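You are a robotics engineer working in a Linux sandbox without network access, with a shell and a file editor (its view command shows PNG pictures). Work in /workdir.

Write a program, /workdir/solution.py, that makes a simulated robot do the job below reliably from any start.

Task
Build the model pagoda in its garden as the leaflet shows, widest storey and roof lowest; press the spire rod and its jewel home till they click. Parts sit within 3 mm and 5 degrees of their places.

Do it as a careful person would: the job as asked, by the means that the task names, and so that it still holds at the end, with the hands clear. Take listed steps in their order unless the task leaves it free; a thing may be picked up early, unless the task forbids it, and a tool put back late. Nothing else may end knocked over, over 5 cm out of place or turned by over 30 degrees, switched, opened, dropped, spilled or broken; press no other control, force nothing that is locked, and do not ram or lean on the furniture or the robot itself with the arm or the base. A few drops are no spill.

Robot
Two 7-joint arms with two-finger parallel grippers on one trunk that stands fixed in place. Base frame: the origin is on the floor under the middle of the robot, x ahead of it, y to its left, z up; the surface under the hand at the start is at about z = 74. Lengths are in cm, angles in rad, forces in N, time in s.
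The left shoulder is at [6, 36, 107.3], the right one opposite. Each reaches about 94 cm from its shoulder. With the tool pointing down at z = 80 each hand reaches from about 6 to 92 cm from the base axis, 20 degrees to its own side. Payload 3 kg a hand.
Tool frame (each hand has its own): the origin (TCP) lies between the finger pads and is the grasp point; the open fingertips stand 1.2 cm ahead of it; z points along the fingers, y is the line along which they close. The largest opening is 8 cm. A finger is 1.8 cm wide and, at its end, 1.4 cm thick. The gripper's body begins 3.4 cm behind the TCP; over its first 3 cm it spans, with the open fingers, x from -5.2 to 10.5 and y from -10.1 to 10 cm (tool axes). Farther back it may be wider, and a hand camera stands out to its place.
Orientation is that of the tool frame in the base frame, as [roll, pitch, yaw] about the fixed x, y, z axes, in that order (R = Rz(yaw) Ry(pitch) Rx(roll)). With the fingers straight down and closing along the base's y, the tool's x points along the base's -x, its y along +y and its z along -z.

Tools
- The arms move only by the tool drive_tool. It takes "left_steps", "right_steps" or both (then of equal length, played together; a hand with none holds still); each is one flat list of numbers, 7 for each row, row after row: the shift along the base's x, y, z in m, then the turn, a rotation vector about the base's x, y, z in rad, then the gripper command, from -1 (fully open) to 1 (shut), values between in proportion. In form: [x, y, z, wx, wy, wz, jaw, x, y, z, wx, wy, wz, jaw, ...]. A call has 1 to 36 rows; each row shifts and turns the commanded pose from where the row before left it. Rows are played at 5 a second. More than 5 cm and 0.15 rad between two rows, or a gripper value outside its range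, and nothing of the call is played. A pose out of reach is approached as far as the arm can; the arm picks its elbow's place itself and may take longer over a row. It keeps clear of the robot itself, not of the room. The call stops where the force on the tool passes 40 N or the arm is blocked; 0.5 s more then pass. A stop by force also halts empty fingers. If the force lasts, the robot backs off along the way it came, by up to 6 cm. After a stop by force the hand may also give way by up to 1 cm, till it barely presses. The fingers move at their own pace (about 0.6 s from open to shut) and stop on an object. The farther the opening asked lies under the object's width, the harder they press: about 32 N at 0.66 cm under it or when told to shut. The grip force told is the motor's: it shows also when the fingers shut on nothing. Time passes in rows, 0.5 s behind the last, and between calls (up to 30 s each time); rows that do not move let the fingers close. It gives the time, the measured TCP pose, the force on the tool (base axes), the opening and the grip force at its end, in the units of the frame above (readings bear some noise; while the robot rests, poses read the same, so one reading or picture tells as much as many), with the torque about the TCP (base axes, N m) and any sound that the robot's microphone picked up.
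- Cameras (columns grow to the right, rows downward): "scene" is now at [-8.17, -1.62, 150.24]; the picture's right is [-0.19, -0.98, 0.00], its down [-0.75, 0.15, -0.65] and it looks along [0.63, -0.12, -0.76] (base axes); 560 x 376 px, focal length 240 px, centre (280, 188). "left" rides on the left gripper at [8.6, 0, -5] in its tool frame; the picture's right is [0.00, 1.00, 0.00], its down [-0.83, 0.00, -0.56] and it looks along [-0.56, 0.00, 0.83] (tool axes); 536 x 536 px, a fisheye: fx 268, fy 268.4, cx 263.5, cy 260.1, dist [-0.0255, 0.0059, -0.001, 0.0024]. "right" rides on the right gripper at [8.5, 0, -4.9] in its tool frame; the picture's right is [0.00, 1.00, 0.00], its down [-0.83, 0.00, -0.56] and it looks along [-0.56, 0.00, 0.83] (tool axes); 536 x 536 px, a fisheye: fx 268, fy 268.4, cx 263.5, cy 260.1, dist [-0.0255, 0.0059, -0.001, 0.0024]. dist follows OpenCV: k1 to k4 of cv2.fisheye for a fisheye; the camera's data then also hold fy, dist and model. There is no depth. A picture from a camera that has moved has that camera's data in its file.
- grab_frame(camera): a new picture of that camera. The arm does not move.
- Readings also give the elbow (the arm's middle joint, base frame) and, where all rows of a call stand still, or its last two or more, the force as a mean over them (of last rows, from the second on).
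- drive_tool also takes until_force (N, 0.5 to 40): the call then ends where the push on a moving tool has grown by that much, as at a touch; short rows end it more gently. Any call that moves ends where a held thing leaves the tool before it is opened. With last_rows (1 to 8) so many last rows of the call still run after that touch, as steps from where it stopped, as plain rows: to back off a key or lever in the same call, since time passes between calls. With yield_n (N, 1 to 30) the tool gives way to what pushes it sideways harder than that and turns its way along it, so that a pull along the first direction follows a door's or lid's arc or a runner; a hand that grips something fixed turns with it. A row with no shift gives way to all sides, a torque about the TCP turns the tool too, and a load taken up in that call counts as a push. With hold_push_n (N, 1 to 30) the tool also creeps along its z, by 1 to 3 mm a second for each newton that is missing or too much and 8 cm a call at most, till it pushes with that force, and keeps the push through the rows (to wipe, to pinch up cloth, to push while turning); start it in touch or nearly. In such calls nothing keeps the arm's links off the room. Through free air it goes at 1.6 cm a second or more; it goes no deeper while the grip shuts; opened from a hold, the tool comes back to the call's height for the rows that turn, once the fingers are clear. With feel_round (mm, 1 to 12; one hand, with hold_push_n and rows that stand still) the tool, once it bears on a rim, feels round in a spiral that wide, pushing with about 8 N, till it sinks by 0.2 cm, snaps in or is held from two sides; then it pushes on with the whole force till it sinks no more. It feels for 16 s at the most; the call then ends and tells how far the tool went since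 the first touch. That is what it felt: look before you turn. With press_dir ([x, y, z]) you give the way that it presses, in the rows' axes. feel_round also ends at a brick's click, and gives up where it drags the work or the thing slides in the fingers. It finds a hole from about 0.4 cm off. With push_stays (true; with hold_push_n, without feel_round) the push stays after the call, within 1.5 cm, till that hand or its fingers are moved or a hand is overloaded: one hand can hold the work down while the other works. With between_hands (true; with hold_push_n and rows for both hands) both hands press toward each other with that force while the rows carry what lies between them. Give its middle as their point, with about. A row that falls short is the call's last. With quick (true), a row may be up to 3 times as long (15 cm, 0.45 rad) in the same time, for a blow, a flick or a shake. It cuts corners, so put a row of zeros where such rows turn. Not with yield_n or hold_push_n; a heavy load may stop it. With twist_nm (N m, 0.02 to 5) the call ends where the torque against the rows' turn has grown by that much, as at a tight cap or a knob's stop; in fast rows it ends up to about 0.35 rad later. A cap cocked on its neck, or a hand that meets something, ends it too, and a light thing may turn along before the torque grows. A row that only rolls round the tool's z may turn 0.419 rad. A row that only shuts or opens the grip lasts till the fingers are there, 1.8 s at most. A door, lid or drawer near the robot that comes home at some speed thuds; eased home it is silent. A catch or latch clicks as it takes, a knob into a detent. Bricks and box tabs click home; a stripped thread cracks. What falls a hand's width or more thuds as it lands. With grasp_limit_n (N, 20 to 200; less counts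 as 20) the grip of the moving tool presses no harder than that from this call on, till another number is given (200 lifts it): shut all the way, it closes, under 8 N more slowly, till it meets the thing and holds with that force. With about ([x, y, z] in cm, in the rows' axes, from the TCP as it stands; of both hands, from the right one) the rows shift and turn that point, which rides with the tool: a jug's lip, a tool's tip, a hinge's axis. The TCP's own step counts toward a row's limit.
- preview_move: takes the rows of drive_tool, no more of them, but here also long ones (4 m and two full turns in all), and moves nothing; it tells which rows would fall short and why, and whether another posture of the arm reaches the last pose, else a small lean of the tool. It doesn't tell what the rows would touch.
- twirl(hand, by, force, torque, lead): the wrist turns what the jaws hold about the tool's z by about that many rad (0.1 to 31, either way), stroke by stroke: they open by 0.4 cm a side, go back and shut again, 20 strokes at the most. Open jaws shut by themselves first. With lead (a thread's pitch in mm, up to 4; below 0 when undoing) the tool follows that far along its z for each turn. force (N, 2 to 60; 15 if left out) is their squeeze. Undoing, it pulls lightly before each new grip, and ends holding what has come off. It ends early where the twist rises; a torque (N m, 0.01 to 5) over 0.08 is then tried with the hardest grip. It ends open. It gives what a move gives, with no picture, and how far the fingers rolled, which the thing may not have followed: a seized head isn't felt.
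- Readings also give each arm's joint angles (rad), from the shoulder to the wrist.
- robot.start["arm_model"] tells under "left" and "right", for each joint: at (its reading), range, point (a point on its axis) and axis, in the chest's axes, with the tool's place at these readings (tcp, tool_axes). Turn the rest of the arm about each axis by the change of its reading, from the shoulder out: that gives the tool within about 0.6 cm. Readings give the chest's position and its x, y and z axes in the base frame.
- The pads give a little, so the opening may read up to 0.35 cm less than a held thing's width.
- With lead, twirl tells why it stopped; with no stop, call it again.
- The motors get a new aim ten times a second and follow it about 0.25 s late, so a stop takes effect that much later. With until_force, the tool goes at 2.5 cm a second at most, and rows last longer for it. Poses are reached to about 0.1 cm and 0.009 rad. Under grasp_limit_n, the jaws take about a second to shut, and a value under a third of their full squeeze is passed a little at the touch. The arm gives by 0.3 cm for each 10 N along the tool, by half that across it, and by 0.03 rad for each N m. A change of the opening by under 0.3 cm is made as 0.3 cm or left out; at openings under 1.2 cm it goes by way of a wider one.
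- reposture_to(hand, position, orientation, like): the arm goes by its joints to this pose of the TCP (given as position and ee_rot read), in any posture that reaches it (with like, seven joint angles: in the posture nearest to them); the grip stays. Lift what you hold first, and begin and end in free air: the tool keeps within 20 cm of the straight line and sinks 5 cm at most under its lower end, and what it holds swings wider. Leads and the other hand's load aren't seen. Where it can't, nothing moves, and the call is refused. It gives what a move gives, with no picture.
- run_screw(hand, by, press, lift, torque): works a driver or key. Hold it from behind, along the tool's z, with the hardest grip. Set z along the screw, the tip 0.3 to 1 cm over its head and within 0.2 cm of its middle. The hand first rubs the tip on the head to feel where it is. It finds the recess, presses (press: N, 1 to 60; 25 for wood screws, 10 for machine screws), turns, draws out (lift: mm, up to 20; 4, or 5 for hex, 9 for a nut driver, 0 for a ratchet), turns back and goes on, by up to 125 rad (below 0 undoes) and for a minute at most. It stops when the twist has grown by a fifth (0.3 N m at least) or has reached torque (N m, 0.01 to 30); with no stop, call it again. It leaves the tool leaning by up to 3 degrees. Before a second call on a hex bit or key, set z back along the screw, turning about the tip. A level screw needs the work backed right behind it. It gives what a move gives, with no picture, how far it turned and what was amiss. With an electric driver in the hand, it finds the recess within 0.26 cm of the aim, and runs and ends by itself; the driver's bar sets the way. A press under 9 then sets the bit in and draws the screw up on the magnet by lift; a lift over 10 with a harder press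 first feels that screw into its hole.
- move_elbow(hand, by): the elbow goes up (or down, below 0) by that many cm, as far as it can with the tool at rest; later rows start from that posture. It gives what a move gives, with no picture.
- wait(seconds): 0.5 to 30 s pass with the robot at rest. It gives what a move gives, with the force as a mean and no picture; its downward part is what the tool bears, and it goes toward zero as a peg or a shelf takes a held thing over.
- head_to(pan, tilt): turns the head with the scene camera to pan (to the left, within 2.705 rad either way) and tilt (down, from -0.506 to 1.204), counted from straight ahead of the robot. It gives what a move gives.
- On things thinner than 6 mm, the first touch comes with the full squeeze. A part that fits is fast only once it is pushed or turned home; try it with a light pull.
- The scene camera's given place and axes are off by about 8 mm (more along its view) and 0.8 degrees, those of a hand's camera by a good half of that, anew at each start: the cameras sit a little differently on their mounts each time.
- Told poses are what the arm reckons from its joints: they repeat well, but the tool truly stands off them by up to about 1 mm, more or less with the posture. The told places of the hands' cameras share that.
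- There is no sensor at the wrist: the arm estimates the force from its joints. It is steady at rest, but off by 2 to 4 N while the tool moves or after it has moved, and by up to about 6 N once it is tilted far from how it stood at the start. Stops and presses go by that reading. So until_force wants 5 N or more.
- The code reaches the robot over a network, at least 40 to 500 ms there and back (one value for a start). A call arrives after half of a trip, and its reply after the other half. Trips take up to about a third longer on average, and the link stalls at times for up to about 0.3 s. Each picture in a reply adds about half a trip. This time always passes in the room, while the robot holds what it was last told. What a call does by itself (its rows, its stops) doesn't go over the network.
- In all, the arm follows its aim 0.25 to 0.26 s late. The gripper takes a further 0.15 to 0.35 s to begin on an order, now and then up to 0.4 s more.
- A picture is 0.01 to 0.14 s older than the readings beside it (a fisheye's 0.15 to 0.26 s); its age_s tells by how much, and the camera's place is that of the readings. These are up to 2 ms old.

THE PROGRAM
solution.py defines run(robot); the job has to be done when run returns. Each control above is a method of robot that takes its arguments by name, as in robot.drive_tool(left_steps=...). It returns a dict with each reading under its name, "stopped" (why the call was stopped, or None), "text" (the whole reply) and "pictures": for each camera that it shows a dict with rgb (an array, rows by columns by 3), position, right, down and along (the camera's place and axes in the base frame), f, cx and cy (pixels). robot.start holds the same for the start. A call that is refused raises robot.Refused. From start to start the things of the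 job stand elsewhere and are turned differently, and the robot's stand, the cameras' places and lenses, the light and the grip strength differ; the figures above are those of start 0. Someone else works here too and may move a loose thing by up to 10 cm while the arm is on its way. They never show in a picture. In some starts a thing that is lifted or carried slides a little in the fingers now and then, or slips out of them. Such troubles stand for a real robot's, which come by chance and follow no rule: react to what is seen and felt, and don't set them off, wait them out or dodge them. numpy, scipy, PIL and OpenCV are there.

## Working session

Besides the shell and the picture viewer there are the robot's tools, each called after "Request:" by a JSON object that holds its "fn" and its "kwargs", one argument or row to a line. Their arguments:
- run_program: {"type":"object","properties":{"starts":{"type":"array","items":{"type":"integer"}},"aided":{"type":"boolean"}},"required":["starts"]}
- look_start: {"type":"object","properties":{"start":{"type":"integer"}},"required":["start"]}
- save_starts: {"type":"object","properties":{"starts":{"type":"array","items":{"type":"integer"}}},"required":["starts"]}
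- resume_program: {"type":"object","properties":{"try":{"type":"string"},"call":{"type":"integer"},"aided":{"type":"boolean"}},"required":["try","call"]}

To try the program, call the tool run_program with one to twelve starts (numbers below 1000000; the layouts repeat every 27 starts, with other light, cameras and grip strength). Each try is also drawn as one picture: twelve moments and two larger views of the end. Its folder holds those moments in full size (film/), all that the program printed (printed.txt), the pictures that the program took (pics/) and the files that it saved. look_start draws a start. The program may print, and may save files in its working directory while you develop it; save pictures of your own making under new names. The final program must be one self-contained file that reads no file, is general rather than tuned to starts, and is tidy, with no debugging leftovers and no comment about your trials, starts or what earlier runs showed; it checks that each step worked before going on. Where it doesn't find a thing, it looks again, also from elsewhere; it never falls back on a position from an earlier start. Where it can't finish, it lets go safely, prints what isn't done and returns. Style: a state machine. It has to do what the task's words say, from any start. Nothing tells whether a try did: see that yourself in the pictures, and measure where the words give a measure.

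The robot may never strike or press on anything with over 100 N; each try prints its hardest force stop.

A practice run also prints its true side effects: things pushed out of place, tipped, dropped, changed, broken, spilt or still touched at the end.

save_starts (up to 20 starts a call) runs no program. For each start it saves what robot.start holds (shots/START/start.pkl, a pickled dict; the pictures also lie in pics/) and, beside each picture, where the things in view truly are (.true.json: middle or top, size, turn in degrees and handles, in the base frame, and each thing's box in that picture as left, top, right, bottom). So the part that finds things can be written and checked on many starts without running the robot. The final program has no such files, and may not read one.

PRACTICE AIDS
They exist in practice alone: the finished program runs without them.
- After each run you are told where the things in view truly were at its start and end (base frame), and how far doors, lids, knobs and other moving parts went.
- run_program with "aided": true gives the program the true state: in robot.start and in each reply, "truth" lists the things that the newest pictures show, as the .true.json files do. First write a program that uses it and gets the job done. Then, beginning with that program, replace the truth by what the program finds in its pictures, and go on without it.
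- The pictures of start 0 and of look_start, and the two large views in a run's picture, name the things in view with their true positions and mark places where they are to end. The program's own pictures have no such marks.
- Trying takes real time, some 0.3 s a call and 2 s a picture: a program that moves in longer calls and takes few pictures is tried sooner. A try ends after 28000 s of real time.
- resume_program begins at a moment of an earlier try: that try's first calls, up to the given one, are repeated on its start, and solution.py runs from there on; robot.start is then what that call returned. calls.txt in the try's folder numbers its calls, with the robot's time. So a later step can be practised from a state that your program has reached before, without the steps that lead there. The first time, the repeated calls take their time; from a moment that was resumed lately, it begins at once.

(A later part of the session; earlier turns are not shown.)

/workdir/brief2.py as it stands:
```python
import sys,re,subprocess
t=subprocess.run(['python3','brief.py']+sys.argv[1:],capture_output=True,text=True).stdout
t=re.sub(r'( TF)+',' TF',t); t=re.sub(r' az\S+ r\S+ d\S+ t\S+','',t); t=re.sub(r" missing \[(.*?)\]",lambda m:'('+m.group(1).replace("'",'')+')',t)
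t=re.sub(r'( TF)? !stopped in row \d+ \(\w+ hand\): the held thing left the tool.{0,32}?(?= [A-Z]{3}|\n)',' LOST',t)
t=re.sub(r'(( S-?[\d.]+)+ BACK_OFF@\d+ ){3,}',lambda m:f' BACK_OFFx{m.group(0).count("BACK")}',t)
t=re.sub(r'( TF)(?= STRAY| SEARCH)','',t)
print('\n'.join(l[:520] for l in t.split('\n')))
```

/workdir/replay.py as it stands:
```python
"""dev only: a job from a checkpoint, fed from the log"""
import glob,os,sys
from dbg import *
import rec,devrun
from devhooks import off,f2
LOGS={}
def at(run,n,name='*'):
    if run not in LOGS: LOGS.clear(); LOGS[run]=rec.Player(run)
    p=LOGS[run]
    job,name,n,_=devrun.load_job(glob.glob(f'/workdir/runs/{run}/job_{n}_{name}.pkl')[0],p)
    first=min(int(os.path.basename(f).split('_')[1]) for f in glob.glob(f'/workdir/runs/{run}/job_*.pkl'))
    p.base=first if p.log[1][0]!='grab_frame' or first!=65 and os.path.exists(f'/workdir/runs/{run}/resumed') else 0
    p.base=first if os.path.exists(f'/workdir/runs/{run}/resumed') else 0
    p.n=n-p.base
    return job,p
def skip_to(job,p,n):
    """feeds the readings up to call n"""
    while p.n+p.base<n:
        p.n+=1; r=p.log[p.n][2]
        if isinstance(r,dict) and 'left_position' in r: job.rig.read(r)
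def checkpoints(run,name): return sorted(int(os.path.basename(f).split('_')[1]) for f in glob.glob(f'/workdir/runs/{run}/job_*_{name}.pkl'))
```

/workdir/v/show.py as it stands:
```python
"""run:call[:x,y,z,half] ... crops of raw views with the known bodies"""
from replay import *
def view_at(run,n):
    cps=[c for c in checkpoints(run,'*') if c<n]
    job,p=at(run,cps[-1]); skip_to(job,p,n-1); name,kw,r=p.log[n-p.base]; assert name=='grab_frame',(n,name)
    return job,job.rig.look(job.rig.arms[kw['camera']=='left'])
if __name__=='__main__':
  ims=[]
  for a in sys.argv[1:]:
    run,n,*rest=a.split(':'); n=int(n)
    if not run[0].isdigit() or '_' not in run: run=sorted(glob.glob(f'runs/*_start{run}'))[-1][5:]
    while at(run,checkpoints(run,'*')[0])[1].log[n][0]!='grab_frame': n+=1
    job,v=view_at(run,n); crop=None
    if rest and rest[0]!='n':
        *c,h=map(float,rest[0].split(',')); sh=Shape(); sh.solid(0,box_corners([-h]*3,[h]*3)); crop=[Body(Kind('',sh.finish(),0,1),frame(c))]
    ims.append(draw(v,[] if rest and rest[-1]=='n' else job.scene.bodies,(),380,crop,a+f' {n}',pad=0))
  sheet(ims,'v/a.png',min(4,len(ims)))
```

Request:
{"fn": "run_program", "kwargs": {
  "starts": [54,55,56,57,58,59,60,61,62,63,64,65]
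}}

```text
start 54: the program ran to its end; ended at 1596 s after 741 calls; force stops 0; side effects: none; picture: runs/036_start54/film.png
truly, at the start (base frame, cm): widest pagoda storey middle [38.0, -6.1, 75.1], turned -60.0 degrees; widest pagoda roof middle [54.3, -52.7, 75.4], turned 132.0 degrees; wide pagoda storey middle [53.2, 12.2, 75.1], turned 80.0 degrees; wide pagoda roof middle [72.1, -36.2, 75.4], turned -94.0 degrees; middling pagoda storey middle [82.5, -1.4, 75.1], turned -162.0 degrees; middling pagoda roof middle [39.4, -27.3, 75.4], turned 137.0 degrees; narrow pagoda storey middle [43.1, 22.6, 75.1], turned 98.0 degrees; narrow pagoda roof middle [73.4, -50.5, 75.4], turned -96.0 degrees; narrowest pagoda storey middle [66.8, 17.1, 75.1], turned -120.0 degrees; narrowest pagoda roof middle [79.7, -13.4, 76.0], turned -82.0 degrees; model lantern middle [38.1, 14.2, 76.3], turned 138.0 degrees; model lantern middle [46.8, 13.4, 76.3], turned 79.0 degrees; model tree middle [88.1, 20.0, 78.1], turned 175.0 degrees; model stair middle [67.6, 31.1, 75.0], turned 125.0 degrees; spire dome middle [79.3, 19.4, 74.6], turned 86.0 degrees; ring stack middle [68.3, 8.8, 75.7], turned 55.0 degrees
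truly, at the end (base frame, cm): widest pagoda roof middle [62.4, -15.0, 79.5], turned 89.0 degrees; wide pagoda storey middle [62.4, -15.0, 81.0], turned -1.0 degrees; wide pagoda roof middle [62.3, -15.0, 82.8], turned -91.0 degrees; middling pagoda storey middle [62.3, -15.0, 84.3], turned 179.0 degrees; middling pagoda roof middle [62.3, -15.0, 86.1], turned 89.0 degrees; narrow pagoda storey middle [62.3, -15.0, 87.6], turned 89.0 degrees; narrow pagoda roof middle [62.4, -15.0, 89.4], turned 89.0 degrees; narrowest pagoda storey middle [62.4, -15.0, 90.9], turned 179.0 degrees; narrowest pagoda roof middle [62.4, -15.0, 93.3], turned 179.0 degrees; model lantern middle [54.6, -10.4, 77.1], turned 180.0 degrees; model lantern middle [54.5, -19.4, 77.1], turned 90.0 degrees; model tree middle [64.3, -6.6, 78.8], turned 0.0 degrees; model stair middle [56.9, -15.0, 75.6], turned -90.0 degrees; ring stack middle [62.4, -15.1, 98.2], turned -96.0 degrees
built 18 tries 000000000000000000 cpu 286 real 2551

start 55: the program ran to its end; ended at 2007 s after 933 calls; force stops 0; side effects: none; picture: runs/036_start55/film.png
truly, at the start (base frame, cm): widest pagoda storey middle [82.5, -1.6, 75.1], turned 122.0 degrees; widest pagoda roof middle [49.1, -61.0, 75.4], turned 95.0 degrees; wide pagoda storey middle [42.8, 2.3, 75.1], turned 86.0 degrees; wide pagoda roof middle [80.2, -40.6, 75.4], turned -78.0 degrees; middling pagoda storey middle [83.9, 26.4, 75.1], turned -153.0 degrees; middling pagoda roof middle [57.3, -40.1, 75.4], turned 130.0 degrees; narrow pagoda storey middle [43.2, 22.4, 75.1], turned -151.0 degrees; narrow pagoda roof middle [76.1, -60.7, 75.4], turned -113.0 degrees; narrowest pagoda storey middle [55.7, 12.3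, 75.1], turned 3.0 degrees; narrowest pagoda roof middle [80.6, -17.5, 76.0], turned 55.0 degrees; model lantern middle [58.5, 25.7, 76.3], turned 95.0 degrees; model lantern middle [80.8, 13.6, 76.3], turned -179.0 degrees; model tree middle [66.7, 3.2, 78.1], turned -35.0 degrees; model stair middle [49.8, 29.0, 75.0], turned -38.0 degrees; spire dome middle [55.8, 2.4, 74.6], turned 68.0 degrees; ring stack middle [63.2, 18.8, 75.7], turned -100.0 degrees
truly, at the end (base frame, cm): widest pagoda roof middle [62.4, -14.9, 79.5], turned 180.0 degrees; wide pagoda storey middle [62.4, -14.9, 81.0], turned 90.0 degrees; wide pagoda roof middle [62.4, -14.9, 82.8], turned 0.0 degrees; middling pagoda storey middle [62.3, -14.9, 84.3], turned -90.0 degrees; middling pagoda roof middle [62.3, -14.8, 86.1], turned -180.0 degrees; narrow pagoda storey middle [62.3, -14.9, 87.6], turned -90.0 degrees; narrow pagoda roof middle [62.3, -14.9, 89.4], turned 0.0 degrees; narrowest pagoda storey middle [62.3, -14.9, 90.9], turned -180.0 degrees; narrowest pagoda roof middle [62.3, -14.9, 93.3], turned -180.0 degrees; model lantern middle [54.5, -19.4, 77.1], turned -180.0 degrees; model lantern middle [54.6, -10.4, 77.1], turned -90.0 degrees; model tree middle [64.3, -6.6, 78.8], turned -89.0 degrees; model stair middle [56.9, -14.9, 75.6], turned -90.0 degrees; ring stack middle [62.4, -14.9, 98.2], turned -8.0 degrees; spire jewel middle [62.3, -14.9, 101.3], turned 148.0 degrees
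Not done: stair
built 17 tries 090010000000000002 cpu 784 real 3893

start 56: the program ran to its end; ended at 1525 s after 740 calls; force stops 0; side effects: none; picture: runs/036_start56/film.png
truly, at the start (base frame, cm): widest pagoda storey middle [45.7, 14.1, 75.1], turned -38.0 degrees; widest pagoda roof middle [47.8, -62.0, 75.4], turned 176.0 degrees; wide pagoda storey middle [39.2, -12.8, 75.1], turned -119.0 degrees; wide pagoda roof middle [56.7, -45.1, 75.4], turned -159.0 degrees; middling pagoda storey middle [70.7, 24.6, 75.1], turned -84.0 degrees; middling pagoda roof middle [41.3, -27.6, 75.4], turned 15.0 degrees; narrow pagoda storey middle [49.1, -1.2, 75.1], turned -94.0 degrees; narrow pagoda roof middle [66.4, -61.0, 75.4], turned 168.0 degrees; narrowest pagoda storey middle [57.2, 1.2, 75.1], turned -61.0 degrees; narrowest pagoda roof middle [79.7, -32.7, 76.0], turned 66.0 degrees; model lantern middle [80.2, 4.5, 76.3], turned -45.0 degrees; model lantern middle [85.0, 13.0, 76.3], turned 29.0 degrees; model tree middle [58.6, 9.4, 78.1], turned 29.0 degrees; model stair middle [65.1, -4.6, 75.0], turned -84.0 degrees; spire dome middle [59.3, -4.8, 74.6], turned -124.0 degrees; ring stack middle [60.8, 21.8, 75.7], turned 142.0 degrees
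truly, at the end (base frame, cm): widest pagoda roof middle [62.4, -19.9, 79.5], turned -90.0 degrees; wide pagoda storey middle [62.4, -19.9, 81.0], turned 180.0 degrees; wide pagoda roof middle [62.5, -19.9, 82.8], turned 0.0 degrees; middling pagoda storey middle [62.5, -19.9, 84.3], turned 180.0 degrees; middling pagoda roof middle [62.4, -19.9, 86.1], turned 0.0 degrees; narrow pagoda storey middle [62.4, -19.9, 87.6], turned -90.0 degrees; narrow pagoda roof middle [62.4, -19.9, 89.4], turned 180.0 degrees; narrowest pagoda storey middle [62.4, -19.9, 90.9], turned 0.0 degrees; narrowest pagoda roof middle [62.4, -19.9, 93.3], turned 90.0 degrees; model lantern middle [54.6, -24.5, 77.1], turned -90.0 degrees; model lantern middle [54.6, -15.5, 77.1], turned 89.0 degrees; model tree middle [64.3, -11.6, 78.8], turned -2.0 degrees; model stair middle [57.0, -19.9, 75.6], turned -90.0 degrees
built 18 tries 010000000000000000 cpu 310 real 2571

start 57: the program ran to its end; ended at 1429 s after 760 calls; force stops 0; side effects: none; picture: runs/036_start57/film.png
truly, at the start (base frame, cm): widest pagoda storey middle [36.5, -4.8, 75.1], turned -158.0 degrees; widest pagoda roof middle [59.3, -67.5, 75.4], turned 136.0 degrees; wide pagoda storey middle [41.0, -15.4, 75.1], turned -59.0 degrees; wide pagoda roof middle [78.6, -46.8, 75.4], turned 73.0 degrees; middling pagoda storey middle [65.9, 21.7, 75.1], turned 69.0 degrees; middling pagoda roof middle [39.7, -38.2, 75.4], turned -87.0 degrees; narrow pagoda storey middle [86.3, 4.5, 75.1], turned -110.0 degrees; narrow pagoda roof middle [74.4, -60.6, 75.4], turned -179.0 degrees; narrowest pagoda storey middle [82.5, -20.7, 75.1], turned 117.0 degrees; narrowest pagoda roof middle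 [77.8, -31.4, 76.0], turned -64.0 degrees; model lantern middle [84.2, -1.6, 76.3], turned -61.0 degrees; model lantern middle [80.8, -8.8, 76.3], turned 51.0 degrees; model tree middle [44.2, 7.1, 78.1], turned -23.0 degrees; model stair middle [56.5, 7.1, 75.0], turned -1.0 degrees; spire dome middle [53.0, -3.3, 74.6], turned 47.0 degrees; ring stack middle [44.7, -27.7, 75.7], turned 104.0 degrees
truly, at the end (base frame, cm): widest pagoda roof middle [62.4, -24.9, 79.5], turned 180.0 degrees; wide pagoda roof middle [62.4, -24.9, 82.8], turned 179.0 degrees; middling pagoda storey middle [62.4, -24.8, 84.3], turned 89.0 degrees; middling pagoda roof middle [62.4, -24.8, 86.1], turned -91.0 degrees; narrow pagoda storey middle [62.4, -24.9, 87.6], turned -91.0 degrees; narrow pagoda roof middle [62.4, -24.9, 89.4], turned 179.0 degrees; narrowest pagoda storey middle [62.4, -24.9, 90.9], turned 179.0 degrees; narrowest pagoda roof middle [62.4, -24.9, 93.3], turned -1.0 degrees; model lantern middle [54.5, -29.4, 77.1], turned 0.0 degrees; model lantern middle [54.5, -20.4, 77.1], turned 90.0 degrees; model tree middle [64.3, -16.5, 78.8], turned 91.0 degrees; model stair middle [56.9, -24.9, 75.6], turned -90.0 degrees; spire dome middle [62.4, -24.9, 95.9], turned -166.0 degrees; ring stack middle [62.5, -25.0, 98.2], turned -57.0 degrees; spire jewel middle [62.4, -24.9, 101.3], turned -31.0 degrees
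built 18 tries 000000000000000100 cpu 283 real 2393

start 58: the program ran to its end; ended at 2170 s after 929 calls; force stops 0; side effects: none; picture: runs/036_start58/film.png
truly, at the start (base frame, cm): widest pagoda storey middle [39.0, -14.4, 75.1], turned -138.0 degrees; widest pagoda roof middle [51.6, -50.8, 75.4], turned -148.0 degrees; wide pagoda storey middle [66.4, 25.3, 75.1], turned 156.0 degrees; wide pagoda roof middle [80.7, -36.7, 75.4], turned 12.0 degrees; middling pagoda storey middle [82.7, 6.0, 75.1], turned -129.0 degrees; middling pagoda roof middle [60.3, -33.5, 75.4], turned -170.0 degrees; narrow pagoda storey middle [48.2, -8.9, 75.1], turned -175.0 degrees; narrow pagoda roof middle [75.9, -59.6, 75.4], turned 43.0 degrees; narrowest pagoda storey middle [65.3, 1.4, 75.1], turned 122.0 degrees; narrowest pagoda roof middle [74.9, -14.4, 76.0], turned -97.0 degrees; model lantern middle [54.6, 6.6, 76.3], turned 38.0 degrees; model lantern middle [66.8, 18.0, 76.3], turned -175.0 degrees; model tree middle [39.8, 27.0, 78.1], turned 126.0 degrees; model stair middle [57.7, 15.0, 75.0], turned -25.0 degrees; spire dome middle [84.0, -0.5, 74.6], turned 58.0 degrees; ring stack middle [83.0, -22.0, 75.7], turned -88.0 degrees
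truly, at the end (base frame, cm): widest pagoda roof middle [62.3, -14.9, 79.5], turned 0.0 degrees; wide pagoda storey middle [62.3, -15.0, 81.0], turned 0.0 degrees; wide pagoda roof middle [62.3, -14.9, 82.8], turned 90.0 degrees; middling pagoda storey middle [62.3, -14.9, 84.3], turned -90.0 degrees; middling pagoda roof middle [62.3, -14.9, 86.1], turned -90.0 degrees; narrow pagoda storey middle [62.3, -14.9, 87.6], turned 90.0 degrees; narrow pagoda roof middle [62.3, -14.9, 89.4], turned -90.0 degrees; narrowest pagoda roof middle [62.2, -14.9, 93.3], turned 90.0 degrees; model lantern middle [54.5, -10.4, 77.1], turned 90.0 degrees; model lantern middle [54.5, -19.5, 77.1], turned -180.0 degrees; model tree middle [64.2, -6.6, 78.8], turned -2.0 degrees; model stair middle [56.8, -14.9, 75.6], turned -90.0 degrees; ring stack middle [62.2, -14.9, 98.2], turned 96.0 degrees
Not done: stair
built 17 tries 080000000000000000 cpu 831 real 4060

start 59: the program ran to its end; ended at 2575 s after 1073 calls; force stops 0; side effects: none; picture: runs/036_start59/film.png
truly, at the start (base frame, cm): widest pagoda storey middle [49.8, 1.1, 75.1], turned 89.0 degrees; widest pagoda roof middle [46.1, -49.2, 75.4], turned 170.0 degrees; wide pagoda storey middle [59.9, 1.6, 75.1], turned 15.0 degrees; wide pagoda roof middle [61.5, -35.9, 75.4], turned 3.0 degrees; middling pagoda storey middle [41.1, 8.0, 75.1], turned 93.0 degrees; middling pagoda roof middle [44.2, -26.5, 75.4], turned -90.0 degrees; narrow pagoda storey middle [58.9, 31.1, 75.1], turned 82.0 degrees; narrow pagoda roof middle [76.2, -50.4, 75.4], turned -146.0 degrees; narrowest pagoda storey middle [48.1, -8.6, 75.1], turned 167.0 degrees; narrowest pagoda roof middle [78.5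, -11.4, 76.0], turned -88.0 degrees; model lantern middle [87.2, 1.9, 76.3], turned 2.0 degrees; model lantern middle [67.6, 2.3, 76.3], turned -128.0 degrees; model tree middle [82.2, 19.8, 78.1], turned -24.0 degrees; model stair middle [55.7, 14.8, 75.0], turned -141.0 degrees; spire dome middle [60.5, 8.4, 74.6], turned 112.0 degrees; ring stack middle [49.1, 21.7, 75.7], turned -170.0 degrees
truly, at the end (base frame, cm): widest pagoda storey middle [62.4, -15.0, 77.7], turned 90.0 degrees; widest pagoda roof middle [62.4, -15.0, 79.5], turned -90.0 degrees; wide pagoda storey middle [62.4, -15.0, 81.0], turned -90.0 degrees; wide pagoda roof middle [62.4, -15.0, 82.8], turned 90.0 degrees; middling pagoda storey middle [62.4, -15.0, 84.3], turned -180.0 degrees; middling pagoda roof middle [62.5, -15.0, 86.1], turned -90.0 degrees; narrow pagoda storey middle [62.5, -15.0, 87.6], turned 90.0 degrees; narrow pagoda roof middle [62.5, -15.0, 89.4], turned -180.0 degrees; narrowest pagoda storey middle [62.5, -15.0, 90.9], turned -180.0 degrees; narrowest pagoda roof middle [62.5, -15.1, 93.3], turned -90.0 degrees; model lantern middle [54.6, -19.5, 77.1], turned -90.0 degrees; model lantern middle [54.6, -10.4, 77.1], turned -180.0 degrees; model tree middle [64.3, -6.6, 78.8], turned -89.0 degrees; model stair middle [57.0, -14.9, 75.6], turned -90.0 degrees; ring stack middle [62.5, -15.1, 98.2], turned -86.0 degrees
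Not done: stair
built 17 tries 090000000000000000 cpu 1096 real 4640

start 60: the program ran to its end; ended at 2273 s after 955 calls; force stops 0; side effects: none; picture: runs/036_start60/film.png
truly, at the start (base frame, cm): widest pagoda storey middle [57.0, 1.5, 75.1], turned 34.0 degrees; widest pagoda roof middle [46.5, -64.9, 75.4], turned 90.0 degrees; wide pagoda storey middle [45.6, -11.0, 75.1], turned -36.0 degrees; wide pagoda roof middle [66.8, -47.6, 75.4], turned -85.0 degrees; middling pagoda storey middle [34.3, -5.5, 75.1], turned -128.0 degrees; middling pagoda roof middle [38.7, -38.9, 75.4], turned 68.0 degrees; narrow pagoda storey middle [50.9, 18.8, 75.1], turned -5.0 degrees; narrow pagoda roof middle [66.6, -69.0, 75.4], turned -79.0 degrees; narrowest pagoda storey middle [83.4, -11.7, 75.1], turned 78.0 degrees; narrowest pagoda roof middle [75.2, -33.1, 76.0], turned -88.0 degrees; model lantern middle [64.2, -5.1, 76.3], turned -141.0 degrees; model lantern middle [68.0, 7.7, 76.3], turned -176.0 degrees; model tree middle [86.9, 7.2, 78.1], turned -75.0 degrees; model stair middle [56.7, -9.0, 75.0], turned 23.0 degrees; spire dome middle [46.2, -27.9, 74.6], turned 178.0 degrees; ring stack middle [44.5, -20.4, 75.7], turned -1.0 degrees
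truly, at the end (base frame, cm): widest pagoda roof middle [62.5, -24.9, 79.5], turned 180.0 degrees; wide pagoda storey middle [62.5, -24.9, 81.0], turned 90.0 degrees; wide pagoda roof middle [62.5, -24.9, 82.8], turned 0.0 degrees; middling pagoda storey middle [62.5, -24.9, 84.3], turned 0.0 degrees; middling pagoda roof middle [62.5, -24.9, 86.1], turned 90.0 degrees; narrow pagoda storey middle [62.5, -24.9, 87.6], turned 90.0 degrees; narrow pagoda roof middle [62.4, -24.9, 89.4], turned 0.0 degrees; narrowest pagoda storey middle [62.5, -24.9, 90.9], turned -90.0 degrees; narrowest pagoda roof middle [62.5, -24.8, 93.3], turned 180.0 degrees; model lantern middle [54.7, -20.5, 77.1], turned -90.0 degrees; model lantern middle [54.7, -29.5, 77.1], turned 180.0 degrees; model tree middle [64.4, -16.6, 78.8], turned 180.0 degrees; model stair middle [57.0, -24.9, 75.6], turned -90.0 degrees; spire dome middle [62.5, -24.8, 95.9], turned -175.0 degrees; ring stack middle [62.5, -24.8, 98.2], turned -44.0 degrees; spire jewel middle [62.5, -24.8, 101.3], turned -30.0 degrees
Not done: stair
built 17 tries 090000000000000000 cpu 935 real 4302

start 61: the program ran to its end; ended at 1502 s after 793 calls; force stops 0; side effects: none; picture: runs/036_start61/film.png
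truly, at the start (base frame, cm): widest pagoda storey middle [55.7, 3.8, 75.1], turned -162.0 degrees; widest pagoda roof middle [53.9, -60.3, 75.4], turned 113.0 degrees; wide pagoda storey middle [80.2, -12.2, 75.1], turned -78.0 degrees; wide pagoda roof middle [77.0, -38.3, 75.4], turned 91.0 degrees; middling pagoda storey middle [72.1, 23.5, 75.1], turned 175.0 degrees; middling pagoda roof middle [60.0, -37.7, 75.4], turned 75.0 degrees; narrow pagoda storey middle [45.5, 11.4, 75.1], turned 138.0 degrees; narrow pagoda roof middle [76.0, -56.5, 75.4], turned -22.0 degrees; narrowest pagoda storey middle [65.8, 4.1, 75.1], turned -10.0 degrees; narrowest pagoda roof middle [80.3, -23.7, 76.0], turned -43.0 degrees; model lantern middle [34.3, 10.3, 76.3], turned -112.0 degrees; model lantern middle [61.5, 22.9, 76.3], turned 25.0 degrees; model tree middle [60.2, 13.2, 78.1], turned 125.0 degrees; model stair middle [71.4, 10.3, 75.0], turned -73.0 degrees; spire dome middle [49.0, 1.5, 74.6], turned 125.0 degrees; ring stack middle [80.6, 25.2, 75.7], turned -50.0 degrees
truly, at the end (base frame, cm): widest pagoda roof middle [62.5, -15.0, 79.5], turned -90.0 degrees; wide pagoda roof middle [62.4, -15.0, 82.8], turned -90.0 degrees; middling pagoda storey middle [62.4, -15.0, 84.3], turned 90.0 degrees; middling pagoda roof middle [62.4, -15.0, 86.1], turned -1.0 degrees; narrow pagoda storey middle [62.4, -15.0, 87.6], turned 90.0 degrees; narrow pagoda roof middle [62.5, -15.0, 89.4], turned 0.0 degrees; narrowest pagoda storey middle [62.4, -15.0, 90.9], turned 0.0 degrees; narrowest pagoda roof middle [62.4, -15.0, 93.3], turned 0.0 degrees; model lantern middle [54.7, -10.5, 77.1], turned -90.0 degrees; model lantern middle [54.7, -19.5, 77.1],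 turned 90.0 degrees; model tree middle [64.4, -6.6, 78.8], turned 91.0 degrees; model stair middle [57.1, -15.0, 75.6], turned -90.0 degrees; ring stack middle [62.4, -15.0, 98.2], turned -59.0 degrees
built 18 tries 000000000000001000 cpu 305 real 2514

start 62: the program ran to its end; ended at 1473 s after 754 calls; force stops 0; side effects: none; picture: runs/036_start62/film.png
truly, at the start (base frame, cm): widest pagoda storey middle [82.2, 2.6, 75.1], turned -57.0 degrees; widest pagoda roof middle [61.6, -43.6, 75.4], turned -41.0 degrees; wide pagoda storey middle [41.9, 3.4, 75.1], turned -177.0 degrees; wide pagoda roof middle [77.7, -24.7, 75.4], turned -144.0 degrees; middling pagoda storey middle [40.5, 31.5, 75.1], turned 161.0 degrees; middling pagoda roof middle [44.2, -23.5, 75.4], turned -99.0 degrees; narrow pagoda storey middle [57.1, 15.2, 75.1], turned -113.0 degrees; narrow pagoda roof middle [79.4, -43.3, 75.4], turned 177.0 degrees; narrowest pagoda storey middle [73.3, 1.3, 75.1], turned -65.0 degrees; narrowest pagoda roof middle [75.7, -9.2, 76.0], turned 14.0 degrees; model lantern middle [58.7, 26.1, 76.3], turned 6.0 degrees; model lantern middle [78.8, 38.4, 76.3], turned 132.0 degrees; model tree middle [93.2, 18.2, 78.1], turned 132.0 degrees; model stair middle [56.4, 31.6, 75.0], turned 42.0 degrees; spire dome middle [85.1, 16.7, 74.6], turned -121.0 degrees; ring stack middle [72.8, 29.8, 77.2], turned -153.0 degrees
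truly, at the end (base frame, cm): widest pagoda storey middle [62.5, -5.0, 77.7], turned 0.0 degrees; widest pagoda roof middle [62.5, -4.9, 79.5], turned 0.0 degrees; wide pagoda storey middle [62.5, -4.9, 81.0], turned -90.0 degrees; wide pagoda roof middle [62.5, -4.9, 82.8], turned -90.0 degrees; middling pagoda storey middle [62.5, -4.9, 84.3], turned -180.0 degrees; middling pagoda roof middle [62.5, -5.0, 86.1], turned -90.0 degrees; narrow pagoda storey middle [62.5, -5.0, 87.6], turned -90.0 degrees; narrow pagoda roof middle [62.5, -5.0, 89.4], turned -90.0 degrees; narrowest pagoda storey middle [62.5, -5.0, 90.9], turned 91.0 degrees; narrowest pagoda roof middle [62.5, -5.0, 93.3], turned -89.0 degrees; model lantern middle [54.7, -9.4, 77.1], turned -90.0 degrees; model lantern middle [54.7, -0.4, 77.1], turned 89.0 degrees; model tree middle [64.4, 3.4, 78.8], turned 0.0 degrees; model stair middle [57.0, -4.9, 75.6], turned -90.0 degrees; ring stack middle [62.5, -5.0, 98.2], turned -112.0 degrees
built 18 tries 000000100000000000 cpu 279 real 2468

start 63: the program ran to its end; ended at 1791 s after 787 calls; force stops 0; side effects: none; picture: runs/036_start63/film.png
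truly, at the start (base frame, cm): widest pagoda storey middle [64.7, 21.4, 75.1], turned 162.0 degrees; widest pagoda roof middle [59.7, -62.1, 75.4], turned 76.0 degrees; wide pagoda storey middle [62.2, -8.1, 75.1], turned 161.0 degrees; wide pagoda roof middle [68.1, -44.4, 75.4], turned 103.0 degrees; middling pagoda storey middle [40.1, 4.4, 75.1], turned 108.0 degrees; middling pagoda roof middle [42.7, -37.2, 75.4], turned 162.0 degrees; narrow pagoda storey middle [54.2, 20.1, 75.1], turned 3.0 degrees; narrow pagoda roof middle [78.5, -60.8, 75.4], turned 151.0 degrees; narrowest pagoda storey middle [54.0, -7.8, 75.1], turned 90.0 degrees; narrowest pagoda roof middle [77.1, -26.4, 76.0], turned -78.0 degrees; model lantern middle [58.0, 2.4, 76.3], turned 85.0 degrees; model lantern middle [66.6, -0.6, 76.3], turned 149.0 degrees; model tree middle [86.2, -0.7, 78.1], turned -138.0 degrees; model stair middle [86.8, 12.6, 75.0], turned 96.0 degrees; spire dome middle [83.2, -13.9, 74.6], turned 162.0 degrees; ring stack middle [63.0, 10.9, 75.7], turned -22.0 degrees
truly, at the end (base frame, cm): widest pagoda roof middle [62.3, -25.0, 79.5], turned 180.0 degrees; wide pagoda storey middle [62.3, -25.0, 81.0], turned -90.0 degrees; wide pagoda roof middle [62.4, -25.0, 82.8], turned 180.0 degrees; middling pagoda storey middle [62.4, -25.0, 84.3], turned 180.0 degrees; middling pagoda roof middle [62.4, -25.0, 86.1], turned -180.0 degrees; narrow pagoda storey middle [62.4, -25.0, 87.6], turned 90.0 degrees; narrow pagoda roof middle [81.0, -64.1, 75.5], turned -18.0 degrees; narrowest pagoda storey middle [54.0, -7.8, 75.1], turned 90.0 degrees; narrowest pagoda roof middle [77.1, -26.4, 76.0], turned -78.0 degrees; model lantern middle [54.5, -20.5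, 77.1], turned 90.0 degrees; model lantern middle [54.5, -29.5, 77.1], turned 180.0 degrees; model tree middle [64.3, -16.6, 78.8], turned 0.0 degrees; model stair middle [56.9, -25.0, 75.6], turned -90.0 degrees; spire dome middle [43.1, -12.6, 74.6], turned -34.0 degrees; ring stack middle [63.0, 10.9, 75.7], turned -22.0 degrees; spire rod middle [73.9, -6.0, 77.8], turned -90.0 degrees
Not done: narrow roof, narrowest storey, narrowest roof, rod, dome, ring stack, jewel
built 11 tries 010000000009000000 cpu 273 real 2401

start 64: the program ran to its end; ended at 1918 s after 891 calls; force stops 0; side effects: none; picture: runs/036_start64/film.png
truly, at the start (base frame, cm): widest pagoda storey middle [43.6, -4.9, 75.1], turned -42.0 degrees; widest pagoda roof middle [56.8, -52.2, 75.4], turned 101.0 degrees; wide pagoda storey middle [37.8, 20.3, 75.1], turned 48.0 degrees; wide pagoda roof middle [65.0, -35.3, 75.4], turned 106.0 degrees; middling pagoda storey middle [84.0, 21.1, 75.1], turned -32.0 degrees; middling pagoda roof middle [38.9, -20.3, 75.4], turned 121.0 degrees; narrow pagoda storey middle [73.8, -8.8, 75.1], turned 10.0 degrees; narrow pagoda roof middle [76.1, -59.3, 75.4], turned -4.0 degrees; narrowest pagoda storey middle [41.6, 5.1, 75.1], turned -75.0 degrees; narrowest pagoda roof middle [75.5, -20.7, 76.0], turned -80.0 degrees; model lantern middle [82.4, 5.0, 76.3], turned -106.0 degrees; model lantern middle [66.6, 7.2, 76.3], turned 98.0 degrees; model tree middle [49.2, 14.8, 78.1], turned 54.0 degrees; model stair middle [54.9, 1.9, 75.0], turned -119.0 degrees; spire dome middle [81.3, -3.8, 74.6], turned -100.0 degrees; ring stack middle [79.3, -10.7, 75.7], turned -110.0 degrees
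truly, at the end (base frame, cm): widest pagoda roof middle [62.4, -15.0, 79.5], turned 90.0 degrees; wide pagoda storey middle [62.3, -14.9, 81.0], turned 0.0 degrees; wide pagoda roof middle [62.3, -14.9, 82.8], turned 90.0 degrees; middling pagoda storey middle [62.3, -14.9, 84.3], turned -90.0 degrees; middling pagoda roof middle [62.3, -14.9, 86.1], turned 180.0 degrees; narrow pagoda storey middle [62.3, -14.9, 87.6], turned 90.0 degrees; narrow pagoda roof middle [62.3, -14.9, 89.4], turned 0.0 degrees; narrowest pagoda storey middle [62.3, -14.9, 90.9], turned 0.0 degrees; narrowest pagoda roof middle [62.3, -14.9, 93.3], turned 90.0 degrees; model lantern middle [54.6, -19.5, 77.1], turned 90.0 degrees; model lantern middle [54.5, -10.5, 77.1], turned 90.0 degrees; model tree middle [64.2, -6.6, 78.8], turned 2.0 degrees; model stair middle [56.9, -15.0, 75.6], turned -90.0 degrees; ring stack middle [62.3, -14.9, 98.2], turned 29.0 degrees
Not done: stair
built 17 tries 080000000000000000 cpu 729 real 3659

start 65: the program ran to its end; ended at 2077 s after 940 calls; force stops 0; side effects: none; picture: runs/036_start65/film.png
truly, at the start (base frame, cm): widest pagoda storey middle [85.1, 3.4, 75.1], turned -127.0 degrees; widest pagoda roof middle [47.2, -63.6, 75.4], turned 10.0 degrees; wide pagoda storey middle [37.8, -10.3, 75.1], turned -110.0 degrees; wide pagoda roof middle [72.0, -48.2, 75.4], turned -75.0 degrees; middling pagoda storey middle [76.8, 20.3, 75.1], turned 106.0 degrees; middling pagoda roof middle [57.9, -49.7, 75.4], turned 98.0 degrees; narrow pagoda storey middle [62.7, 0.7, 75.1], turned -147.0 degrees; narrow pagoda roof middle [69.1, -64.3, 75.4], turned 73.0 degrees; narrowest pagoda storey middle [42.3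, -30.2, 75.1], turned -17.0 degrees; narrowest pagoda roof middle [79.1, -24.0, 76.0], turned -13.0 degrees; model lantern middle [68.0, 7.8, 76.3], turned -6.0 degrees; model lantern middle [66.0, 3.9, 75.1], turned -76.0 degrees; model tree middle [45.9, 11.8, 78.1], turned -79.0 degrees; model stair middle [63.8, 12.4, 75.0], turned 167.0 degrees; spire dome middle [72.9, -36.4, 74.6], turned -20.0 degrees; ring stack middle [73.6, 6.7, 77.2], turned -129.0 degrees
truly, at the end (base frame, cm): widest pagoda roof middle [62.5, -25.0, 79.5], turned 90.0 degrees; wide pagoda roof middle [62.5, -25.0, 82.8], turned -1.0 degrees; middling pagoda storey middle [62.4, -25.0, 84.3], turned 179.0 degrees; middling pagoda roof middle [62.4, -25.0, 86.1], turned 179.0 degrees; narrow pagoda storey middle [62.4, -25.1, 87.6], turned -91.0 degrees; narrow pagoda roof middle [62.3, -25.1, 89.4], turned 179.0 degrees; narrowest pagoda storey middle [62.4, -25.1, 90.9], turned 89.0 degrees; narrowest pagoda roof middle [62.4, -25.0, 93.3], turned -91.0 degrees; model lantern middle [54.6, -29.5, 77.1], turned 0.0 degrees; model lantern middle [54.6, -20.5, 77.1], turned -179.0 degrees; model tree middle [64.3, -16.6, 78.8], turned -88.0 degrees; model stair middle [57.0, -24.9, 75.6], turned -90.0 degrees; spire dome middle [62.4, -25.1, 95.9], turned 38.0 degrees; ring stack middle [62.4, -25.0, 98.2], turned -22.0 degrees
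Not done: stair
built 17 tries 080000000000000000 cpu 666 real 3728
```

```bash
cd /workdir && grep -H INSPECT runs/036_start*/trace.txt | sed 's/runs.036_//; s/.trace.txt: *INSPECT//' | cut -c1-120; python3 brief2.py 036_start63
```

```text
start54 tree n2 q0.48 0.2d 0.03 
start54 stair n2 q0.61 0.7d 0.12 
start54 lantern n2 q0.71 0.4d 0.04 
start54 lantern n2 q0.65 0.2d 0.02 
start55 tree n2 q0.52 0.2d 0.06 
start55 stair n2 q0.50 0.6d 0.08 KNOCKED 0.47 0.05 -0.25 149d q0.87
start55 lantern n2 q0.65 1.0d 0.04 
start55 lantern n2 q0.65 0.3d 0.03 
start56 tree n2 q0.47 0.2d 0.04 
start56 stair n2 q0.57 0.3d 0.06 
start56 lantern n2 q0.66 0.9d 0.05 
start56 lantern n2 q0.62 0.7d 0.07 
start57 tree n2 q0.67 0.1d 0.02 
start57 stair n2 q0.63 0.3d 0.03 
start57 lantern n2 q0.71 0.6d 0.07 
start57 lantern n2 q0.67 0.3d 0.05 
start58 tree n2 q0.34 0.5d 0.05 
start58 stair n2 q0.41 0.4d 0.03 KNOCKED 0.47 -0.04 -0.19 149d q0.65
start58 lantern n2 q0.58 0.9d 0.03 
start58 lantern n2 q0.53 0.7d 0.07 
start59 tree n2 q0.62 0.3d 0.02 
start59 stair n2 q0.51 0.2d 0.11 KNOCKED -0.55 -0.05 -0.60 175d q0.55
start59 lantern n2 q0.67 0.6d 0.02 
start59 lantern n2 q0.59 0.4d 0.07 
start60 tree n2 q0.45 0.1d 0.03 
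start60 stair n2 q0.41 0.4d 0.08 KNOCKED 0.44 -0.01 -0.23 146d q0.61
start60 lantern n2 q0.55 0.6d 0.10 
start60 lantern n2 q0.57 1.1d 0.07 
start61 tree n2 q0.46 0.4d 0.03 
start61 stair n2 q0.58 0.5d 0.08 
start61 lantern n2 q0.62 0.7d 0.03 
start61 lantern n2 q0.65 0.5d 0.05 
start62 tree n2 q0.60 0.1d 0.02 
start62 stair n2 q0.59 0.1d 0.09 
start62 lantern n2 q0.69 0.4d 0.03 
start62 lantern n2 q0.65 0.2d 0.01 
start64 tree n2 q0.47 0.5d 0.02 
start64 stair n2 q0.55 0.7d 0.09 KNOCKED -0.26 -0.30 -0.87 168d q0.66
start64 lantern n2 q0.68 0.5d 0.02 
start64 lantern n2 q0.62 0.2d 0.00 
start65 tree n2 q0.59 0.4d 0.02 
start65 stair n2 q0.53 0.5d 0.07 KNOCKED 0.35 0.01 -0.30 156d q0.78
start65 lantern n2 q0.61 0.4d 0.03 
start65 lantern n2 q0.63 0.7d 0.03 
##### 036_start63  SEARCH@59(middling roof)
62 t144 VIA middling roof r c1.0 t15/15 at 42.7 -37.2 75.4 S0.14
77 t187 VIA dome r c2.2 t7/8 at 83.3 -14.0 74.6 S0.10
91 t236 VIA jewel r c4.9 t22/23 at 85.6 -7.4 74.8
140 t372 VIA stair l c1.2 t22/22 at 86.9 12.6 75.0 LOST RECOVER@154 
501 t1156 narrow roof r c0.0 t0/0 at 78.6 -60.8 75.4 LOST RECOVER@512  SEARCH@515(narrow roof) STRAY@527 narrow roof 81 -64 77 -> 81.1 -64.0 76.4 1d q0.27 SEARCH@583(narrow roof) STRAY@609 narrow roof 81 -64 77 -> 81.3 -63.7 76.5 6d q0.25 SEARCH@649(narrow roof) STRAY@685 narrow roof 81 -64 77 -> 81.2 -64.3 76.4 3d q0.27 SEARCH@715(narrow roof) STRAY@750 narrow roof 81 -64 76 -> 81.2 -64.1 76.4 1d q0.27 TF FINISH@784 
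```

```bash
cd /workdir && export PYTHONPATH=$PYTHONPATH:. && sed -n '/^\[501\]/,/^\[583\]/p' runs/036_start63/trace.txt | grep -v "travel failed" | cut -c1-170; python3 brief2.py 036_start5{4,5,6,7,8,9} 036_start6{0,1,2,4,5} | cut -c1-330; python3 v/show.py 036_start63:513:81,-64,76,9:n 036_start63:521:81,-64,76,9:n 036_start63:524:81,-64,76,9:n 036_start63:505:78.5,-61,76,9:n
```

```text
[501] t1156 cpu172 choose miss 0.04 0.01 -0.04 1d ax 0.03 0.00 q0.70
[501] t1156 cpu172 approach === narrow roof r c0.0 w2.9 t0/0 y61/90 at 78.6 -60.8 75.4
[504] t1163 cpu172 grasp q0.78 at 78.56 -60.75 75.46
[507] t1170 cpu172 lift 
[508] t1172 cpu172 carry open 2.85 F32.2 spin0.00 yaw61
[512] t1179 cpu173 recover 
[515] t1183 cpu173 choose 
[515] t1183 cpu173 search missing ['narrow roof']
   STRAY@527 narrow roof 81 -64 77 -> 81.1 -64.0 76.4 1d q0.27
[583] t1358 cpu202 choose 
##### 036_start54  SEARCH@67(widest storey) TF
77 t157 VIA jewel r c1.7 t0/0 at 74.6 -22.9 74.8 S0.14
689 t1464 jewel r c3.4 t0/90 at 52.9 -35.8 74.8 S0.20 SNAP PRESS@715  S0.17 | miss -0.03 0.04 0.14 0d ax 0.04 -0.09 q0.68 STRAY@738 tree 64 -7 79 -> 64.3 -6.5 79.0 0d q0.49 INSPECT tree n2 q0.48 0.2d 0.03 INSPECT stair n2 q0.61 0.7d 0.12 INSPECT lantern n2 q0.71 0.4d 0.04 INSPECT lantern n2 q0.65 0.2d 0.02 FINISH@738 
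##### 036_start55 
105 t196 stair r c1.3 t8/8 at 49.8 28.9 75.0 LOST RECOVER@117 
120 t226 VIA stair l c1.4 t0/0 at 50.9 13.3 75.0
235 t454 widest storey l c3.1 t15/15 at 82.6 -1.7 75.1
691 t1347 jewel r c3.3 t0/90 at 75.9 -30.6 74.8 LOST RECOVER@704 
707 t1377 jewel r c1.7 t0/0 at 76.4 -34.9 75.1 RECOVER@713 
716 t1397 jewel r c4.0 t0/90 at 76.0 -34.9 74.8 S0.26 SNAP PRESS@739  | miss -0.07 -0.00 -0.30 1d ax -0.00 -0.10 q0.47 STRAY@765 tree 64 -7 79 -> 64.3 -6.5 78.9 0d q0.53 INSPECT tree n2 q0.52 0.2d 0.06 STRAY@765 stair 57 -15 76 -> 57.4 -14.9 75.3 149d q0.87 INSPECT stair n2 q0.50 0.6d 0.08 KNOCKED 0.47 0.05 -0.25 149d q0.87 INSP
##### 036_start56  SEARCH@65(narrow storey)
71 t138 VIA stair r c0.0 t0/0 at 65.3 -4.6 75.0 S0.21
87 t178 VIA jewel r c2.6 t0/0 at 72.1 -19.8 74.8 S0.09
134 t314 stair r c1.0 t0/0 at 37.9 2.7 75.0
687 t1400 jewel r c4.1 t8/97 at 39.9 -44.7 74.7 S0.20 SNAP PRESS@710  S0.16 | miss -0.05 0.00 0.16 1d ax 0.04 -0.00 q0.67 STRAY@738 tree 64 -12 79 -> 64.3 -11.5 78.9 0d q0.49 INSPECT tree n2 q0.47 0.2d 0.04 INSPECT stair n2 q0.57 0.3d 0.06 INSPECT lantern n2 q0.66 0.9d 0.05 INSPECT lantern n2 q0.62 0.7d 0.07 FINISH@738 
##### 036_start57  TF
58 t86 VIA jewel r c1.7 t0/0 at 73.3 -18.5 74.8
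73 t144 tree r c0.0 t0/0 at 44.1 7.1 78.2 BACK_OFFx4 | miss -0.01 -0.04 -0.01 0d ax 0.04 -0.00 q0.80
632 t1147 dome r c2.3 t0/0 at 53.0 -3.3 74.6 S-0.07 RECOVER@638 
706 t1318 jewel r c3.3 t0/90 at 53.1 -47.3 74.8 S0.19 SNAP PRESS@732  S0.18 | miss 0.09 -0.06 0.21 1d ax 0.01 0.07 q0.69 TF INSPECT tree n2 q0.67 0.1d 0.02 INSPECT stair n2 q0.63 0.3d 0.03 INSPECT lantern n2 q0.71 0.6d 0.07 INSPECT lantern n2 q0.67 0.3d 0.05 FINISH@757 
##### 036_start58  SEARCH@67(middling roof)
170 t356 lantern l c0.0 t0/0 at 66.8 17.8 76.4 S0.75 S0.72 BACK_OFF@197  | miss -0.02 -0.00 0.02 0d ax -0.02 -0.00 q0.60
676 t1429 jewel r c3.3 t0/90 at 71.0 -28.2 74.8 S0.24 SNAP PRESS@700  S0.22 | miss -0.14 0.03 0.13 1d ax 0.04 -0.06 q0.65 STRAY@725 tree 64 -7 79 -> 64.1 -6.4 78.9 1d q0.35 INSPECT tree n2 q0.34 0.5d 0.05 STRAY@725 stair 57 -15 76 -> 57.3 -14.9 75.4 149d q0.65 INSPECT stair n2 q0.41 0.4d 0.03 KNOCKED 0.47 -0.04 -0.19 149d q0.65 
##### 036_start59 
67 t107 VIA narrowest roof r c0.0 t0/0 at 78.6 -11.5 76.0
84 t174 VIA jewel r c2.5 t8/8 at 84.4 -18.4 74.8
685 t1450 jewel r c3.4 t0/90 at 60.5 -52.3 74.7 S0.24 SNAP PRESS@711  S0.20 | miss -0.06 0.04 0.14 1d ax 0.07 -0.14 q0.69 TF INSPECT tree n2 q0.62 0.3d 0.02 STRAY@735 stair 57 -15 76 -> 56.5 -15.1 75.0 175d q0.55 INSPECT stair n2 q0.51 0.2d 0.11 KNOCKED -0.55 -0.05 -0.60 175d q0.55 INSPECT lantern n2 q0.67 0.6d 0.02 INSPECT lant
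984 t2311 VIA stair l c2.7 t15/15 at 89.0 44.4 75.5 SEARCH@987(stair) STRAY@999 stair 90 41 83 -> 90.8 39.7 83.9 142d q0.17 STRAY@1054 stair 69 -21 74 -> 68.7 -21.4 74.3 82d q0.37 TF FINISH@1071 
##### 036_start60  TF
59 t96 VIA jewel r c2.1 t0/0 at 84.1 -22.4 74.8
110 t232 stair l c1.7 t8/8 at 57.1 -8.9 75.0
113 t239 VIA stair r c1.4 t0/0 at 52.8 -3.0 75.0
197 t411 lantern r c0.0 t0/0 at 68.1 7.8 76.4 S0.76 S0.75 BACK_OFF@222  | miss -0.02 0.02 0.00 1d ax -0.02 0.02 q0.66
685 t1395 jewel r c3.4 t0/90 at 50.4 -49.9 74.8 S0.20 SNAP PRESS@710  S0.17 | miss -0.02 0.03 0.19 0d ax 0.05 0.01 q0.60 STRAY@735 tree 64 -17 79 -> 64.3 -16.5 78.9 0d q0.44 INSPECT tree n2 q0.45 0.1d 0.03 STRAY@735 stair 57 -25 76 -> 57.4 -25.0 75.3 146d q0.61 INSPECT stair n2 q0.41 0.4d 0.08 KNOCKED 0.44 -0.01 -0.23 146d q0.61
##### 036_start61 
167 t306 lantern l c0.0 t0/0 at 61.5 22.9 76.4 S0.75 S0.72 BACK_OFF@196  S0.72 | miss 0.02 0.02 0.03 1d ax -0.02 0.02 q0.66
562 t1019 rod l c0.3 t8/8 at 78.4 0.7 77.8 TAKE_BACK@611  SEARCH@619(rod) STRAY@632 rod 77 2 79 -> 77.5 1.9 77.8 29d q0.82
632 t1140 rod l c0.4 t1/30 at 77.5 1.9 77.8 TF S0.15 PRESS@660  S0.06 SNAP | miss -0.00 -0.02 -0.00 0d ax -0.01 0.06 q0.66
737 t1373 jewel l c7.1 t37/52 at 84.6 7.0 74.8 S0.34 PRESS@764  S0.14 SNAP | miss -0.02 -0.01 0.22 2d ax -0.03 -0.02 q0.77 STRAY@791 tree 64 -7 79 -> 64.3 -6.6 78.9 1d q0.47 INSPECT tree n2 q0.46 0.4d 0.03 INSPECT stair n2 q0.58 0.5d 0.08 INSPECT lantern n2 q0.62 0.7d 0.03 INSPECT lantern n2 q0.65 0.5d 0.05 FINISH@791 
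##### 036_start62 
68 t96 VIA jewel r c6.4 t37/38 at 66.0 10.3 74.8
189 t358 lantern l c0.0 t0/0 at 58.7 26.1 76.4 S0.89 S0.88 BACK_OFF@214  | miss -0.01 -0.01 -0.02 0d ax -0.01 0.01 q0.73
300 t562 wide storey l c0.6 t0/0 at 42.0 3.5 75.1
694 t1333 jewel r c3.3 t0/90 at 45.2 17.9 74.8 S0.30 PRESS@724  S-0.09 SNAP | miss -0.00 0.01 0.16 0d ax 0.00 -0.05 q0.68 TF INSPECT tree n2 q0.60 0.1d 0.02 INSPECT stair n2 q0.59 0.1d 0.09 INSPECT lantern n2 q0.69 0.4d 0.03 INSPECT lantern n2 q0.65 0.2d 0.01 FINISH@751 
##### 036_start64 
68 t100 VIA narrow storey r c0.6 t7/7 at 73.9 -8.8 75.1
84 t163 VIA ring stack r c0.0 t0/0 at 79.3 -10.7 75.7
566 t1095 rod l c0.0 t0/0 at 73.8 3.9 77.8 PRESS@593  S0.14 SNAP | miss 0.03 -0.03 0.22 0d ax 0.03 -0.10 q0.77
604 t1173 dome l c3.2 t23/22 at 81.4 -3.6 74.6 | miss 0.06 -0.04 1.05 0d ax 0.11 -0.05 q0.59
671 t1318 jewel r c3.3 t0/90 at 71.4 -46.0 74.8 S0.19 SNAP PRESS@699  S0.15 | miss -0.00 0.00 0.14 0d ax 0.02 -0.06 q0.67 STRAY@724 tree 64 -6 79 -> 64.3 -6.4 78.9 1d q0.47 INSPECT tree n2 q0.47 0.5d 0.02 STRAY@724 stair 57 -15 76 -> 56.7 -15.1 74.7 168d q0.66 INSPECT stair n2 q0.55 0.7d 0.09 KNOCKED -0.26 -0.30 -0.87 168d q0.66
##### 036_start65  SEARCH@59(lantern) STRAY@89 lantern 69 -21 74 -> 67.9 -21.7 73.8 122d q0.36
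107 t234 VIA narrow storey r c0.3 t0/0 at 62.7 0.8 75.1
123 t272 VIA lantern l c0.0 t0/0 at 67.8 7.7 76.4 S0.19
138 t307 VIA lantern l c3.7 t27/60 at 66.1 4.0 75.1 S0.29
189 t420 stair r c2.0 t1/0 at 63.7 12.4 74.9
627 t1271 rod r c0.0 t0/0 at 73.8 -6.0 77.8 S0.19 PRESS@651  S0.04 SNAP S0.04 | miss 0.01 -0.06 0.21 0d ax 0.06 -0.02 q0.73
731 t1496 jewel r c3.4 t0/90 at 67.0 -5.7 74.8 S0.37 SNAP PRESS@757  | miss -0.07 0.05 0.14 0d ax 0.03 -0.15 q0.73 TF INSPECT tree n2 q0.59 0.4d 0.02 STRAY@782 stair 57 -25 76 -> 57.4 -24.9 75.3 156d q0.78 INSPECT stair n2 q0.53 0.5d 0.07 KNOCKED 0.35 0.01 -0.30 156d q0.78 INSPECT lantern n2 q0.61 0.4d 0.03 INSPECT lantern n2 q0
934 t2055 VIA stair l c2.6 t15/15 at 89.1 34.5 75.5 FINISH@937 
```

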